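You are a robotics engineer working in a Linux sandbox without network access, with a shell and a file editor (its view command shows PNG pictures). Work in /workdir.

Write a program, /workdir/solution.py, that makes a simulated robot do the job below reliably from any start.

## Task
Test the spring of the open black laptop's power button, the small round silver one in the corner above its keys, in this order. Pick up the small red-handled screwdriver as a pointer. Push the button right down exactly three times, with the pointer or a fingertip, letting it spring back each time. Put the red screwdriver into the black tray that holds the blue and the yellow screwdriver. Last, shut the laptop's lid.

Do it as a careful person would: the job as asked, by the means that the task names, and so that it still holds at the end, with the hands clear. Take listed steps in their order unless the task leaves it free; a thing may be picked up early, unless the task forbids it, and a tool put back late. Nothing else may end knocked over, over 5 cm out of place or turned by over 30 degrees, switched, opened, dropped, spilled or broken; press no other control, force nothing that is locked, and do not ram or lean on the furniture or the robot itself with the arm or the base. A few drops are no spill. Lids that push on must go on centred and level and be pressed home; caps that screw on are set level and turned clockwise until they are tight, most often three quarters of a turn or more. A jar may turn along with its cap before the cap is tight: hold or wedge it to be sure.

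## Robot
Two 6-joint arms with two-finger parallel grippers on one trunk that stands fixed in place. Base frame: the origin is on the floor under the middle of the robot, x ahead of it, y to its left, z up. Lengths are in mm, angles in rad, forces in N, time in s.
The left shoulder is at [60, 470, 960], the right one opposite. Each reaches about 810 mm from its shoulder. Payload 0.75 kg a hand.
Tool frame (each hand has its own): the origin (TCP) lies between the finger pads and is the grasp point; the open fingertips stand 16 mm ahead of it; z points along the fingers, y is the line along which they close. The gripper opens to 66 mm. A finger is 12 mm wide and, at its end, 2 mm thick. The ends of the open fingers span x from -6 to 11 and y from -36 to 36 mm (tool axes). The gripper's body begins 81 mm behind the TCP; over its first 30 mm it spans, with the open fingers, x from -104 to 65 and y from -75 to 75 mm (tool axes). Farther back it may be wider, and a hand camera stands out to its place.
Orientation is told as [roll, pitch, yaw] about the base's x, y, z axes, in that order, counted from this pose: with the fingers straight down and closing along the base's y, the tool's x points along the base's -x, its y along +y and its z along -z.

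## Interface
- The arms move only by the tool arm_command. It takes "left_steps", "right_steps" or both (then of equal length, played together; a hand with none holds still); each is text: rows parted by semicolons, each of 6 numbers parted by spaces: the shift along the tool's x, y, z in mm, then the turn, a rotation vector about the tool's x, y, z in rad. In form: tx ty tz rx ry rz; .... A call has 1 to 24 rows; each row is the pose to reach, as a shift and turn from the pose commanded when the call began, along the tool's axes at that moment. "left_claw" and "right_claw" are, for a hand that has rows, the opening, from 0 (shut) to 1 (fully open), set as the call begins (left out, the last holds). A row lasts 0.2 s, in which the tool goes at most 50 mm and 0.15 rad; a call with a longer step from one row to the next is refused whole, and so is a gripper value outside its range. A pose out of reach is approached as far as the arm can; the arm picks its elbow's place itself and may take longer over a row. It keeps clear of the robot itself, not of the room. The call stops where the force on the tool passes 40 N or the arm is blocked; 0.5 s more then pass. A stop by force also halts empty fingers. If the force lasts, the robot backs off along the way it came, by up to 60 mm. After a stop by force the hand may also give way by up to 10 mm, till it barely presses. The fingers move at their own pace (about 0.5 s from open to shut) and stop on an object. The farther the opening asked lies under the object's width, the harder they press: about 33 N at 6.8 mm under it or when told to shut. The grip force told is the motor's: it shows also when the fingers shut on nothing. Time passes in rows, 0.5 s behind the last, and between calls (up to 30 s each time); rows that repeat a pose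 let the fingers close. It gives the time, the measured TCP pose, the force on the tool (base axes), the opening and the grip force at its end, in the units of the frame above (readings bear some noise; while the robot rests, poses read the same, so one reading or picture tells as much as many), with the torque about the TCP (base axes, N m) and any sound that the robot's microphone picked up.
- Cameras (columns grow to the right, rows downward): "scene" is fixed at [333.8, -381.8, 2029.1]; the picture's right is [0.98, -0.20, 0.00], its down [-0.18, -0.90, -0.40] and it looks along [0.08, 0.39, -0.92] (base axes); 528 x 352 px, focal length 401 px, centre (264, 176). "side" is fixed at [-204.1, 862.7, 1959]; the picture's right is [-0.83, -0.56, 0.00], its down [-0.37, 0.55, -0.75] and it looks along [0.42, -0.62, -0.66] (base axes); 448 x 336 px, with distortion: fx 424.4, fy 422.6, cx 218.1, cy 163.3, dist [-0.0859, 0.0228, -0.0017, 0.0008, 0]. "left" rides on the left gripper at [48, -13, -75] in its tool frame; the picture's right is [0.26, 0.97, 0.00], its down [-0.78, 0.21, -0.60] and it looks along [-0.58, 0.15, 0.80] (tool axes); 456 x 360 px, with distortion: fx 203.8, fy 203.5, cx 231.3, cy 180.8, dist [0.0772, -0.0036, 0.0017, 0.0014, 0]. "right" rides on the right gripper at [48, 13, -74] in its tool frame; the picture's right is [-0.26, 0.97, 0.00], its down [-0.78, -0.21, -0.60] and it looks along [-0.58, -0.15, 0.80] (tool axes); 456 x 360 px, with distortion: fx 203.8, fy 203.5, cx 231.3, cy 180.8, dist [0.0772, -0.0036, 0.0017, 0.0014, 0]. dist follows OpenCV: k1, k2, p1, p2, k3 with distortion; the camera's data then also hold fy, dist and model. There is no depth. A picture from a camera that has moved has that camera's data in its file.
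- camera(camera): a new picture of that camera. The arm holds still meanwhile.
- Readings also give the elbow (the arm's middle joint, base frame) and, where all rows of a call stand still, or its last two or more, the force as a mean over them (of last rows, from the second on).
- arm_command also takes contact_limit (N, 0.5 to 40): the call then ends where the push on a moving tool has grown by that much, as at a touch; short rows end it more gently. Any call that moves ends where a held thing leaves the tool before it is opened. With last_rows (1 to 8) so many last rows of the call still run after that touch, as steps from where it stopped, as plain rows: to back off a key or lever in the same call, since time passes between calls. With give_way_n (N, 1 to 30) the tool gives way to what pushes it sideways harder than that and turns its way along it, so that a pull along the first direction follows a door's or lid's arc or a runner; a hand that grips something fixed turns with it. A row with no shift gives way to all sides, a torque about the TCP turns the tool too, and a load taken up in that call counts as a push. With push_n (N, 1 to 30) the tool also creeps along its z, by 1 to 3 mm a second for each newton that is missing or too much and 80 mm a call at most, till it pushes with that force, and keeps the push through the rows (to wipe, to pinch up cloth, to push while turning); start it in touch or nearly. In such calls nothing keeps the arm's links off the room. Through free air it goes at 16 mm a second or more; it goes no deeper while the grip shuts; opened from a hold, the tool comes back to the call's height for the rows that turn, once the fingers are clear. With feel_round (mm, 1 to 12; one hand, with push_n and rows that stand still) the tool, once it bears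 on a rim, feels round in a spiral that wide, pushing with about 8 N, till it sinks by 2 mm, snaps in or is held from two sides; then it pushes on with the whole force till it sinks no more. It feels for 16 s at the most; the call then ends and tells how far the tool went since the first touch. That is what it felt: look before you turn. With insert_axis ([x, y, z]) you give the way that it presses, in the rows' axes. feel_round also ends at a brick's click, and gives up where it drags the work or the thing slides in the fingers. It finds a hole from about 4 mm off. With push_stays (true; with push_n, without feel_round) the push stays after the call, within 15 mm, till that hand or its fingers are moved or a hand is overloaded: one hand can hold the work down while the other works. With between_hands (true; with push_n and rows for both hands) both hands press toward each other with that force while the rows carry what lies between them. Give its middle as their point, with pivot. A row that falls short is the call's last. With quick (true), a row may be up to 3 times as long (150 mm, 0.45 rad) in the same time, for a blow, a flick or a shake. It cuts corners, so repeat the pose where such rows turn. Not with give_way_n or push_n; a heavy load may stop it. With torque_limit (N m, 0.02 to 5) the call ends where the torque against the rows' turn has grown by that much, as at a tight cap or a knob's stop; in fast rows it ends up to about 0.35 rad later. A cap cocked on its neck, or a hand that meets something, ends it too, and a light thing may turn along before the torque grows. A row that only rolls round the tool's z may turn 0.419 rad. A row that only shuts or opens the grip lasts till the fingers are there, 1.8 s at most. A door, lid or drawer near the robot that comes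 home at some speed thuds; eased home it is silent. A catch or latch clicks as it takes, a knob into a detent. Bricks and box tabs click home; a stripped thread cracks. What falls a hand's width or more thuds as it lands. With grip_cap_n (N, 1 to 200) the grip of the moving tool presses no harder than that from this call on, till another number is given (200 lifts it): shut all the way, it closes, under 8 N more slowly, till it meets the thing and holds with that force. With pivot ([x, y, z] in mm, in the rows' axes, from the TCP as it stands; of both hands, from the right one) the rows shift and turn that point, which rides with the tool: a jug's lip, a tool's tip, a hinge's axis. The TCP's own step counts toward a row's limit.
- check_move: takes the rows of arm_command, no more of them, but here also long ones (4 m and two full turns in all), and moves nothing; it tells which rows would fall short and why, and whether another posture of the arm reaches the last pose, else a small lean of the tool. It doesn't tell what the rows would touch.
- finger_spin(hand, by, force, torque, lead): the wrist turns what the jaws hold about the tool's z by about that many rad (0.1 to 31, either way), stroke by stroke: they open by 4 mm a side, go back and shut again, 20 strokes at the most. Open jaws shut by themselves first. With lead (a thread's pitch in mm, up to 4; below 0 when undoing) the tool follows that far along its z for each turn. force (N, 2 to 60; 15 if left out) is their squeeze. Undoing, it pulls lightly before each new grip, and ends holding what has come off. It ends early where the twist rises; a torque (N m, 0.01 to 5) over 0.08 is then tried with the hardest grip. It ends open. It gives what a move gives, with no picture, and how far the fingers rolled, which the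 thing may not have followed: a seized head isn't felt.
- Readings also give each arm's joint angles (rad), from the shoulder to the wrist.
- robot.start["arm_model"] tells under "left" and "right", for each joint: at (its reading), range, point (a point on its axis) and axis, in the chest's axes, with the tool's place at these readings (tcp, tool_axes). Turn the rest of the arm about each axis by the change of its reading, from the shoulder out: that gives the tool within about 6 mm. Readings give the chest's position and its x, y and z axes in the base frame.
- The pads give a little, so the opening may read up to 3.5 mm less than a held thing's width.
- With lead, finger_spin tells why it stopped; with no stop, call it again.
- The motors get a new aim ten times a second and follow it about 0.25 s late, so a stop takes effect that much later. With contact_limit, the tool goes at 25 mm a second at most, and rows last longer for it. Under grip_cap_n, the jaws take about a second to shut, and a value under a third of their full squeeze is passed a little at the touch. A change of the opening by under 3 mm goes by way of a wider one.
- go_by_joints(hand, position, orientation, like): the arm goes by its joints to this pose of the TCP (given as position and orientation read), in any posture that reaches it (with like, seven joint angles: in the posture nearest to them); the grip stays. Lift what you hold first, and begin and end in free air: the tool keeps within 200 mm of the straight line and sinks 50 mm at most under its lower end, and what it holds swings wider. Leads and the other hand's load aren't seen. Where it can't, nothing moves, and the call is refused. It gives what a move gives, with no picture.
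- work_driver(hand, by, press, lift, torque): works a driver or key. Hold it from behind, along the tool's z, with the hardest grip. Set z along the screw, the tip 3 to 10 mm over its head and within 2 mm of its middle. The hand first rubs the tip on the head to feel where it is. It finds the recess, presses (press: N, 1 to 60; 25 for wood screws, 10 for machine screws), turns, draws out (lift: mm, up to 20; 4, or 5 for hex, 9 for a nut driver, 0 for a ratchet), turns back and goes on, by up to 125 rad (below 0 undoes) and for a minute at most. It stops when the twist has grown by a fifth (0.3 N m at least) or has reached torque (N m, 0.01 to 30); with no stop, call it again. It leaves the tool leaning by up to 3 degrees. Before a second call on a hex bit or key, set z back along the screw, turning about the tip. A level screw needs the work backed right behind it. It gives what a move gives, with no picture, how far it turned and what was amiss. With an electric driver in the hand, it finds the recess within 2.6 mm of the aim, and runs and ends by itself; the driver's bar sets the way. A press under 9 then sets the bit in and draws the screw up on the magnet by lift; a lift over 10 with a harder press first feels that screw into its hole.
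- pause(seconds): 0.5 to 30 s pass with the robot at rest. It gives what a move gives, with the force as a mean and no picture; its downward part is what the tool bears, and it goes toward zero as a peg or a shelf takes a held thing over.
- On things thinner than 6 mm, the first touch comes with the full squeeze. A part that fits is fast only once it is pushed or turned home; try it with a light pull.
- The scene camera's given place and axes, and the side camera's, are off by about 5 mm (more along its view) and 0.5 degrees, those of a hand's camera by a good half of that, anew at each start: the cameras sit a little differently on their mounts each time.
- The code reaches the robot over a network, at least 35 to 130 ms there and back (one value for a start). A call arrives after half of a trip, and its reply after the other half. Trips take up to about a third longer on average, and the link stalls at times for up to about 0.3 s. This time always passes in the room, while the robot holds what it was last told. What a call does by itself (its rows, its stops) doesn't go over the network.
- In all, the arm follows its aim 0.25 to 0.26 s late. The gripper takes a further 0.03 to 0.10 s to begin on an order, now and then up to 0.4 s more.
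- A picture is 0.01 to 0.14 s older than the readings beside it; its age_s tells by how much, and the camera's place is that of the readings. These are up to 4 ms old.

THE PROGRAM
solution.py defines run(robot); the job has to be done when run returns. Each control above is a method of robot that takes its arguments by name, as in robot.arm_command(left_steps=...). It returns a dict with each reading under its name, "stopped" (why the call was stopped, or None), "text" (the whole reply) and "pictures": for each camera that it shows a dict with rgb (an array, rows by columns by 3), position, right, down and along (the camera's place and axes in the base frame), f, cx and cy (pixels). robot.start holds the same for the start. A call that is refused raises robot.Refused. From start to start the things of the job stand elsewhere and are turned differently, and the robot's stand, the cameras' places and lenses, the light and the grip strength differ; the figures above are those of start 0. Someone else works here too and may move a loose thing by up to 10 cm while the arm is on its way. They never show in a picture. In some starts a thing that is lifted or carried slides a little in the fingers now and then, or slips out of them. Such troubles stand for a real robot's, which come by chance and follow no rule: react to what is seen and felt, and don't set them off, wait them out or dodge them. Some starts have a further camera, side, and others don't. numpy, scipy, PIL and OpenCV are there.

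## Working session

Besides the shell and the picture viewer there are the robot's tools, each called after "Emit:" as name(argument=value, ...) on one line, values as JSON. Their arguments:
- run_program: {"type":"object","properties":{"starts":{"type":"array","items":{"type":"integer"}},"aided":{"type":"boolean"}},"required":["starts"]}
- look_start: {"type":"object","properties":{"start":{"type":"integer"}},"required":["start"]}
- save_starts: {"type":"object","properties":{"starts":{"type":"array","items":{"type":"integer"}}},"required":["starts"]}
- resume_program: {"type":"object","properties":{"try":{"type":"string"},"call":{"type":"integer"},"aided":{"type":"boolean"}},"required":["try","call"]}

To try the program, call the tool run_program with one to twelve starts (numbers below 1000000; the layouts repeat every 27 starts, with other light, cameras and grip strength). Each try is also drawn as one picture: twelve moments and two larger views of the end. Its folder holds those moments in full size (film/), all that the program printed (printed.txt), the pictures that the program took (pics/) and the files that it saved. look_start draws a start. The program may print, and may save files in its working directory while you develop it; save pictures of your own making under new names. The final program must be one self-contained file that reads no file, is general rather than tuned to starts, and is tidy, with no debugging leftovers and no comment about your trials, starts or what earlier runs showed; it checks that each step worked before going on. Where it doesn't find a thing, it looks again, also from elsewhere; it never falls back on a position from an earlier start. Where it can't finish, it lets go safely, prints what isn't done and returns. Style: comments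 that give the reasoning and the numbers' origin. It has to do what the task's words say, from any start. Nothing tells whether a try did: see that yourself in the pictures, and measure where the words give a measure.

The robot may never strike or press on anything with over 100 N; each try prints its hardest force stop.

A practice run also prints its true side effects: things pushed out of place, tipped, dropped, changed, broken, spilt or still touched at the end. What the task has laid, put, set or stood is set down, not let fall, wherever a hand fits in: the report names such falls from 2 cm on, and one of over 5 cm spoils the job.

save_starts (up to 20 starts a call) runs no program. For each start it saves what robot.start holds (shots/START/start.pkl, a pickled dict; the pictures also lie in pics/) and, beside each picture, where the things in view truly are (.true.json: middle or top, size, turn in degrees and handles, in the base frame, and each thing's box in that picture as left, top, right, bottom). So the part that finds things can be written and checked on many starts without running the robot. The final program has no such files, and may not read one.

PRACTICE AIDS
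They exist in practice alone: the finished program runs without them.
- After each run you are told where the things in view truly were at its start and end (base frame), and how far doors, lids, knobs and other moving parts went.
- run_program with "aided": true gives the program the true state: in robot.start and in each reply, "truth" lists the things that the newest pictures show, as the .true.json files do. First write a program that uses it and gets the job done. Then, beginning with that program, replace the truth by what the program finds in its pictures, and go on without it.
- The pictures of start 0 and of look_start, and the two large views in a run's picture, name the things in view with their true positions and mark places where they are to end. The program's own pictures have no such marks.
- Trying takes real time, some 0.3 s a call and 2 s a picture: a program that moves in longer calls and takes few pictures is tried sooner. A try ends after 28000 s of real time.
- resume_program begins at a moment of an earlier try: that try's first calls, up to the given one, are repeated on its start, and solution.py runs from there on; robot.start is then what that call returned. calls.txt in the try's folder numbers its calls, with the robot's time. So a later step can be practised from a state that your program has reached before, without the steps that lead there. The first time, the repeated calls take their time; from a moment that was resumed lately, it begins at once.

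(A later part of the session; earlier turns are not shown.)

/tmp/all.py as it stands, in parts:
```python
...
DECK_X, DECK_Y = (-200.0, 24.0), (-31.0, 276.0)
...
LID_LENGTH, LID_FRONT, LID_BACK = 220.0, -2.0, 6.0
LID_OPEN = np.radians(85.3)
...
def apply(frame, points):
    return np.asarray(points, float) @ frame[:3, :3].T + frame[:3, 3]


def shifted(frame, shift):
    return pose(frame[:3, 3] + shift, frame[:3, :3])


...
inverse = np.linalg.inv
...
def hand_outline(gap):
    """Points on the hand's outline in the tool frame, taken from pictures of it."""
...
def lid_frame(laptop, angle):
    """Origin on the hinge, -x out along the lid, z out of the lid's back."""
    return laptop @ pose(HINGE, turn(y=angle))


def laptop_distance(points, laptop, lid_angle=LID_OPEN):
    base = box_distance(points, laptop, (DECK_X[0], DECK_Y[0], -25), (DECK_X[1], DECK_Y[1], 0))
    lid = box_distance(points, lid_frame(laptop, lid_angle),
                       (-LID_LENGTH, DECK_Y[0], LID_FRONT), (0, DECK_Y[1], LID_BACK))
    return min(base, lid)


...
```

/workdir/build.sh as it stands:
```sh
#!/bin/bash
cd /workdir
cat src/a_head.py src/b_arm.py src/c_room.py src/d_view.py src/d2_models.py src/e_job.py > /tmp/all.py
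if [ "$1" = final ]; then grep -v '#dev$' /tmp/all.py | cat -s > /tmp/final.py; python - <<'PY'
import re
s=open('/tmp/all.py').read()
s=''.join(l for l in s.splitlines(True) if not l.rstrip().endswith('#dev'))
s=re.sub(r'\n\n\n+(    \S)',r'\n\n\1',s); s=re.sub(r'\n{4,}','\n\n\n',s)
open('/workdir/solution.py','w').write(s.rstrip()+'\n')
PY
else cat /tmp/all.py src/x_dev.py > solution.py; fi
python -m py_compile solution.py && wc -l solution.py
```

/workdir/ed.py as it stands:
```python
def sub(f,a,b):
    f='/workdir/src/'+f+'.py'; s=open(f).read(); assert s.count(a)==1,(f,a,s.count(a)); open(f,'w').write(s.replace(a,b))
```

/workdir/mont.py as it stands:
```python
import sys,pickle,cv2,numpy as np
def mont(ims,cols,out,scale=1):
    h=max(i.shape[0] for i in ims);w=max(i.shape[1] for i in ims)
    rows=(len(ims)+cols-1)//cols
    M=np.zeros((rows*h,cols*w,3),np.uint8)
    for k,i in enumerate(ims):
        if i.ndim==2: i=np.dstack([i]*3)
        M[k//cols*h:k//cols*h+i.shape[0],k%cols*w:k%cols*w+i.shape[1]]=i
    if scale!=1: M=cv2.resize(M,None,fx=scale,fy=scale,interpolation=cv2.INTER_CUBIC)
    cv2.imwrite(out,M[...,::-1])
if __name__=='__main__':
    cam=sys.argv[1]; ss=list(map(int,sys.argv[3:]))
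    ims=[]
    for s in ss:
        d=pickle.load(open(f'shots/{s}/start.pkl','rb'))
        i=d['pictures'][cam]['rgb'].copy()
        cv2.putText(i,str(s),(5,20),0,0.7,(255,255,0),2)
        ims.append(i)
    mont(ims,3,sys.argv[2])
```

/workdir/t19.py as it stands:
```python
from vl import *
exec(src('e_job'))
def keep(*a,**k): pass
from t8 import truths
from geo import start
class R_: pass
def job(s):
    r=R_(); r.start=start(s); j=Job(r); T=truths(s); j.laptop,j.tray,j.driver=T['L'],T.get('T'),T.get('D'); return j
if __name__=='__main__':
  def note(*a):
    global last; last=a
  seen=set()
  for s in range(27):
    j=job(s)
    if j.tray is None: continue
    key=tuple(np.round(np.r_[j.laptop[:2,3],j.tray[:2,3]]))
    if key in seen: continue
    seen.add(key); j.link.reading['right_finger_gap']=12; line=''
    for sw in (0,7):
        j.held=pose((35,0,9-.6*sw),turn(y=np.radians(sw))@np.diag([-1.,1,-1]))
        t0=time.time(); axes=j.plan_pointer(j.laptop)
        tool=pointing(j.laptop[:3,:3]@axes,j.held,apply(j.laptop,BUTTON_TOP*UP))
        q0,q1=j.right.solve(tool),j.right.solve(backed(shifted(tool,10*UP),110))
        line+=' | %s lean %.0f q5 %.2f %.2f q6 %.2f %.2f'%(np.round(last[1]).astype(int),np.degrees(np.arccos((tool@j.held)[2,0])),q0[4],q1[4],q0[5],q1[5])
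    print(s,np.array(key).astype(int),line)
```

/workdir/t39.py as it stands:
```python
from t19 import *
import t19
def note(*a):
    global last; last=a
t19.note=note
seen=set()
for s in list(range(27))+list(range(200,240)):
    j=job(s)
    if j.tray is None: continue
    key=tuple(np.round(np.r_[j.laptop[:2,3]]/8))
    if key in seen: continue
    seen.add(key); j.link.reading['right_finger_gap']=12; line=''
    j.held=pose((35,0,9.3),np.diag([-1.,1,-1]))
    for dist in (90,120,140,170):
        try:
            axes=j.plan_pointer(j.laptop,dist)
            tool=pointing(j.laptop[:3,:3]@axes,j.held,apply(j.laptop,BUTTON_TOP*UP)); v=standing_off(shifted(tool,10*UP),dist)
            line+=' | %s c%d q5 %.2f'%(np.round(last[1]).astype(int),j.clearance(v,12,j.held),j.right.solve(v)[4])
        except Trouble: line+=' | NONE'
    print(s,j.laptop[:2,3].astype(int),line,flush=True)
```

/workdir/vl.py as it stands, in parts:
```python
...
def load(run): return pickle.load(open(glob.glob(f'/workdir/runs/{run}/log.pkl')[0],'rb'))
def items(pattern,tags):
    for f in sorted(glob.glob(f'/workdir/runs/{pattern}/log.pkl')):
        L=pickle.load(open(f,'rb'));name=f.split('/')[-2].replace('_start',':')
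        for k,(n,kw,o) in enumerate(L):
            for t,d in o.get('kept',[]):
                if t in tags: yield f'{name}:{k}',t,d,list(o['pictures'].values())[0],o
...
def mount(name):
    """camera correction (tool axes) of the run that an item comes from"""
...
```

View /workdir/v/z.png

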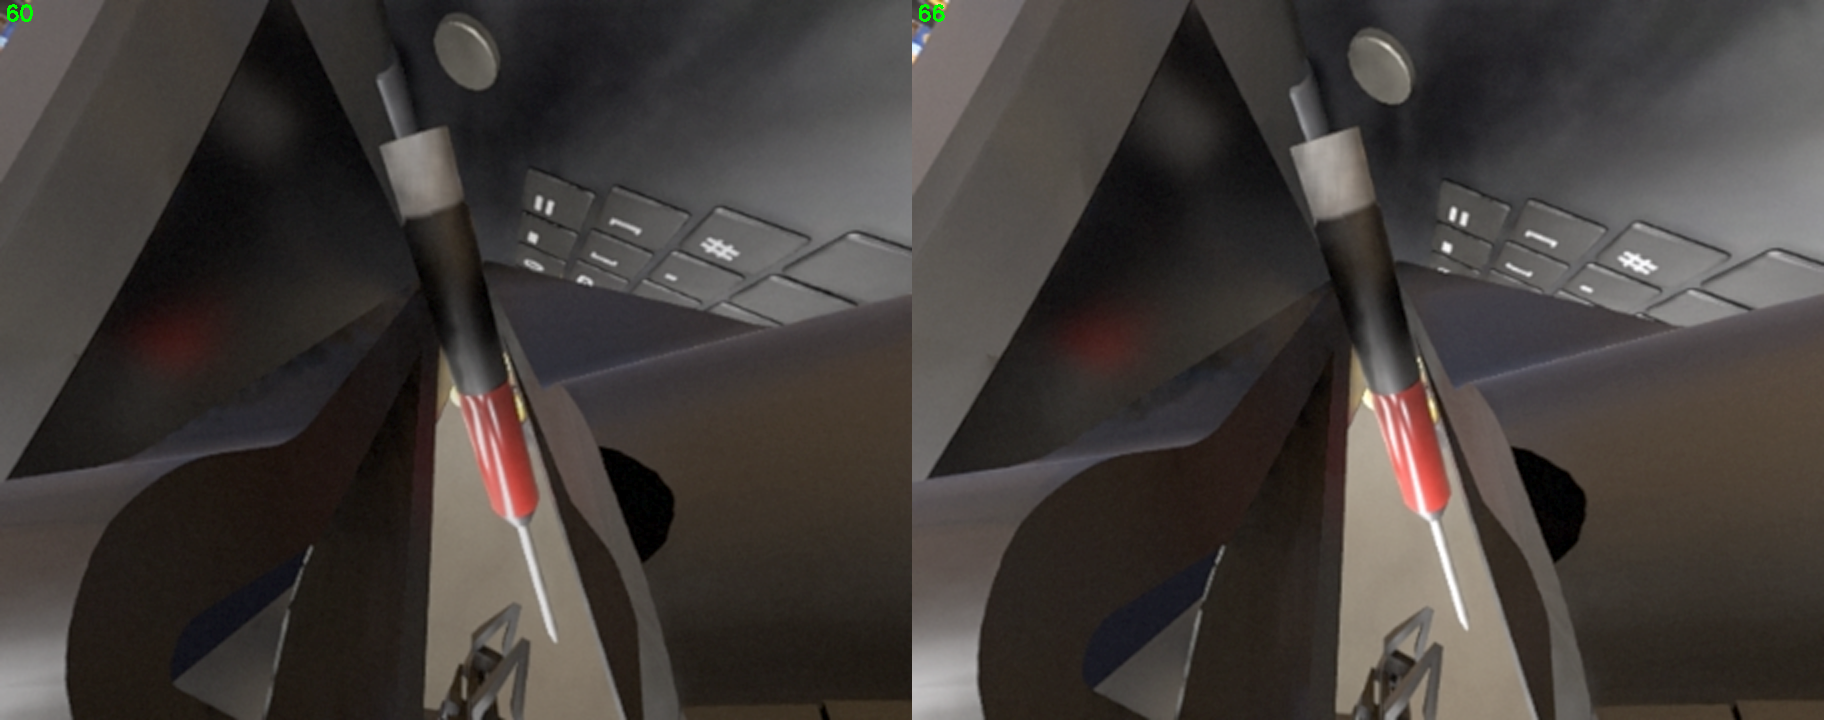

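```bash
cd /workdir && export OMP_NUM_THREADS=1 OPENBLAS_NUM_THREADS=1 && python - <<'E'
from vl import *
L=load('030_start222')
for k,(n,kw,o) in enumerate(L):
    if 30<k<80:
        for x in o.get('truth',[]):
            if 'lid' in str(x.get('name',x.get('what',''))): print(k,n,{a:b for a,b in x.items() if a in('centre','middle','angle','value','turned','position','joint')}, end='; ' ); break
print([x for x in L[66][2]['truth'] if 'lid' in str(x)][:1])
for name,t,d,p,o in list(items('030_start222',['locate'])):
    if d['thing']!='the laptop' or d['spread']>3.1: continue
    lap=d['found'];tool=d['tool']; lid=lid_frame(lap,LID_OPEN)
    # the lid's right edge in the tool frame
    print(name,apply(inverse(tool)@lid,[(-r,DECK_Y[0],LID_FRONT) for r in range(40,221,30)]).round().tolist())
E
```

```text
31 camera {'centre': [483.0, 150.0, 1017.0]}; 32 arm_command {'centre': [483.0, 150.0, 1017.0]}; 33 arm_command {'centre': [483.0, 150.0, 1017.0]}; 34 arm_command {'centre': [483.0, 150.0, 1017.0]}; 35 arm_command {'centre': [483.0, 150.0, 1017.0]}; 36 arm_command {'centre': [483.0, 150.0, 1017.0]}; 37 arm_command {'centre': [483.0, 150.0, 1017.0]}; 38 arm_command {'centre': [483.0, 150.0, 1017.0]}; 39 arm_command {'centre': [483.0, 150.0, 1017.0]}; 40 camera {'centre': [483.0, 150.0, 1017.0]}; 41 camera {'centre': [483.0, 150.0, 1017.0]}; 42 arm_command {'centre': [483.0, 150.0, 1017.0]}; 43 arm_command {'centre': [483.0, 150.0, 1017.0]}; 44 arm_command {'centre': [483.0, 150.0, 1017.0]}; 45 arm_command {'centre': [483.0, 150.0, 1017.0]}; 46 arm_command {'centre': [483.0, 150.0, 1017.0]}; 47 camera {'centre': [483.0, 150.0, 1017.0]}; 48 arm_command {'centre': [483.0, 150.0, 1017.0]}; 49 camera {'centre': [483.0, 150.0, 1017.0]}; 50 arm_command {'centre': [483.0, 150.0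, 1017.0]}; 51 camera {'centre': [483.0, 150.0, 1017.0]}; 52 arm_command {'centre': [483.0, 150.0, 1017.0]}; 53 camera {'centre': [483.0, 150.0, 1017.0]}; 54 arm_command {'centre': [484.0, 150.0, 1017.0]}; 55 camera {'centre': [484.0, 150.0, 1017.0]}; 56 arm_command {'centre': [484.0, 150.0, 1017.0]}; 57 arm_command {'centre': [484.0, 150.0, 1017.0]}; 58 arm_command {'centre': [484.0, 150.0, 1017.0]}; 59 arm_command {'centre': [484.0, 150.0, 1017.0]}; 60 camera {'centre': [484.0, 150.0, 1017.0]}; 61 arm_command {'centre': [484.0, 150.0, 1017.0]}; 62 arm_command {'centre': [484.0, 150.0, 1017.0]}; 63 arm_command {'centre': [484.0, 150.0, 1017.0]}; 64 camera {'centre': [484.0, 150.0, 1017.0]}; 65 arm_command {'centre': [485.0, 150.0, 1017.0]}; 66 camera {'centre': [485.0, 150.0, 1017.0]}; 67 arm_command {'centre': [485.0, 150.0, 1017.0]}; 68 arm_command {'centre': [485.0, 150.0, 1017.0]}; 69 arm_command {'centre': [485.0, 150.0, 1017.0]}; 70 arm_command {'centre': [485.0, 150.0, 1017.0]}; 71 arm_command {'centre': [485.0, 150.0, 1017.0]}; 72 arm_command {'centre': [485.0, 150.0, 1017.0]}; 73 arm_command {'centre': [485.0, 150.0, 1017.0]}; 74 arm_command {'centre': [485.0, 150.0, 1017.0]}; 75 camera {'centre': [485.0, 150.0, 1017.0]}; 76 arm_command {'centre': [485.0, 150.0, 1017.0]}; 77 camera {'centre': [485.0, 150.0, 1017.0]}; 78 arm_command {'centre': [485.0, 150.0, 1017.0]}; 79 camera {'centre': [485.0, 150.0, 1017.0]}; [{'name': 'laptop power button', 'centre': [480.0, 27.0, 906.0], 'handles': [[480.0, 27.0, 907.0]], 'moves': 'slides', 'axis': [0.0, 0.0, -1.0], 'now': -0.0, 'shut_open': [0.0, 1.0]}]
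030:222:55 [[47.0, -28.0, -16.0], [31.0, -44.0, -35.0], [14.0, -60.0, -54.0], [-2.0, -77.0, -73.0], [-19.0, -93.0, -93.0], [-35.0, -110.0, -112.0], [-51.0, -126.0, -131.0]]
030:222:60 [[50.0, -24.0, -15.0], [33.0, -41.0, -34.0], [17.0, -58.0, -52.0], [1.0, -75.0, -71.0], [-15.0, -92.0, -90.0], [-32.0, -109.0, -108.0], [-48.0, -126.0, -127.0]]
030:222:64 [[48.0, -24.0, -12.0], [32.0, -41.0, -31.0], [16.0, -58.0, -49.0], [-1.0, -75.0, -68.0], [-17.0, -92.0, -87.0], [-33.0, -109.0, -105.0], [-49.0, -126.0, -124.0]]
030:222:66 [[48.0, -25.0, -17.0], [32.0, -42.0, -36.0], [15.0, -59.0, -54.0], [-1.0, -76.0, -73.0], [-17.0, -93.0, -92.0], [-33.0, -110.0, -110.0], [-49.0, -127.0, -129.0]]
```

```bash
cd /workdir && export OMP_NUM_THREADS=1 OPENBLAS_NUM_THREADS=1 && python - <<'E'
from ed import sub
sub('c_room','''    # The fingers' rail, the hand camera, the bracket opposite it, and the wrist.
    points += itertools.product((-27, 22), np.linspace(-77, 77, 7), (-76, -100))
''','''    # The fingers' roots, their rail, the hand camera, the bracket opposite it, and the wrist.
    points += itertools.product((-17, 0, 17), (-gap / 2 - 44, gap / 2 + 44), [-58])
    points += itertools.product((-27, 22), np.linspace(-51, 51, 5), (-76, -100))
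    points += itertools.product(np.linspace(-27, 22, 6), (-77, 77), (-76, -88, -100))
''')
E
python t39.py; python - <<'E'
from vl import *
for name,t,d,p,o in list(items('0[23][5890]*',['locate'])):
    if d['thing']!='the laptop' or d['spread']>3.1: continue
    tool=shifted(d['tool'],-d['tool'][:3,:3]@mount(name)*(-1 if name<'030' else 0))
    c=laptop_distance(apply(shifted(d['tool'],-d['tool'][:3,:3]@mount(name)*(name<'030')),hand_outline(d['gap'])),d['found'])
    if c<5.5: print(name,round(c,1),end='; ')
E
```

```text
0 [529  76]  | [ 64  25 -40  11] c35 q5 0.41 | [ 70  25 -50  11] c56 q5 0.38 | [ 70  25 -50  11] c60 q5 0.39 | [ 70  25 -50  11] c71 q5 0.43
1 [479 -73]  | [ 61  28 -25   8] c43 q5 0.53 | [ 61  28 -25   8] c54 q5 0.39 | [ 61  28 -25   8] c64 q5 0.42 | [ 61  28 -25   8] c80 q5 0.48
2 [479 -23]  | [ 61  25 -30  10] c48 q5 0.46 | [ 64  25 -35  10] c51 q5 0.34 | [ 64  25 -35  10] c57 q5 0.36 | [ 64  25 -35  10] c75 q5 0.41
4 [529 -23]  | [ 55  25 -35  10] c33 q5 0.37 | [ 61  28 -25   8] c54 q5 0.38 | [ 58  28 -35   9] c65 q5 0.29 | [ 58  28 -35   9] c79 q5 0.33
6 [479  26]  | [ 61  28 -25   8] c43 q5 0.34 | [ 64  28 -25   6] c54 q5 0.31 | [ 64  28 -25   6] c65 q5 0.33 | [ 61  28 -25   8] c80 q5 0.30
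7 [429 -73]  | [ 61  28 -25   8] c43 q5 0.46 | [ 61  28 -25   8] c54 q5 0.30 | [ 61  28 -25   8] c64 q5 0.34 | [ 61  28 -25   8] c80 q5 0.41
8 [529 -73]  | [ 61  25 -35  11] c33 q5 0.60 | [ 61  25 -35  11] c60 q5 0.43 | [ 61  25 -35  11] c62 q5 0.46 | [ 61  25 -35  11] c70 q5 0.51
12 [429 -23]  | [ 61  28 -35   9] c50 q5 0.35 | [ 67  25 -35   8] c65 q5 0.34 | [ 67  25 -35   8] c68 q5 0.37 | [ 67  25 -35   8] c76 q5 0.42
19 [ 429 -123]  | [ 61  28 -25   8] c43 q5 0.58 | [ 61  28 -25   8] c54 q5 0.43 | [ 61  28 -25   8] c64 q5 0.48 | [ 61  28 -25   8] c80 q5 0.57
020:0:55 0.7; 020:16:39 2.1; 020:16:43 0.7; 020:16:47 0.5; 020:6:75 -0.5; 020:6:82 -0.4; 020:6:88 0.1; 020:9:34 0.5; 020:9:39 3.8; 020:9:44 0.6; 025:54:33 0.1; 025:54:38 0.2; 025:54:44 -0.6; 025:60:54 0.7; 025:60:59 0.8; 025:60:61 1.4; 025:60:65 -0.3; 025:73:41 3.2; 025:73:44 4.1; 028:212:100 5.1; 029:212:42 2.4; 029:217:45 0.3; 029:217:48 -1.4; 029:217:52 0.8; 030:220:59 2.8; 030:220:64 0.7; 030:222:55 3.0; 030:222:60 4.0; 030:222:64 3.9; 030:222:66 3.3; 030:235:65 4.4; 
```

```bash
cd /workdir && ./build.sh
```

```text
1591 solution.py
```

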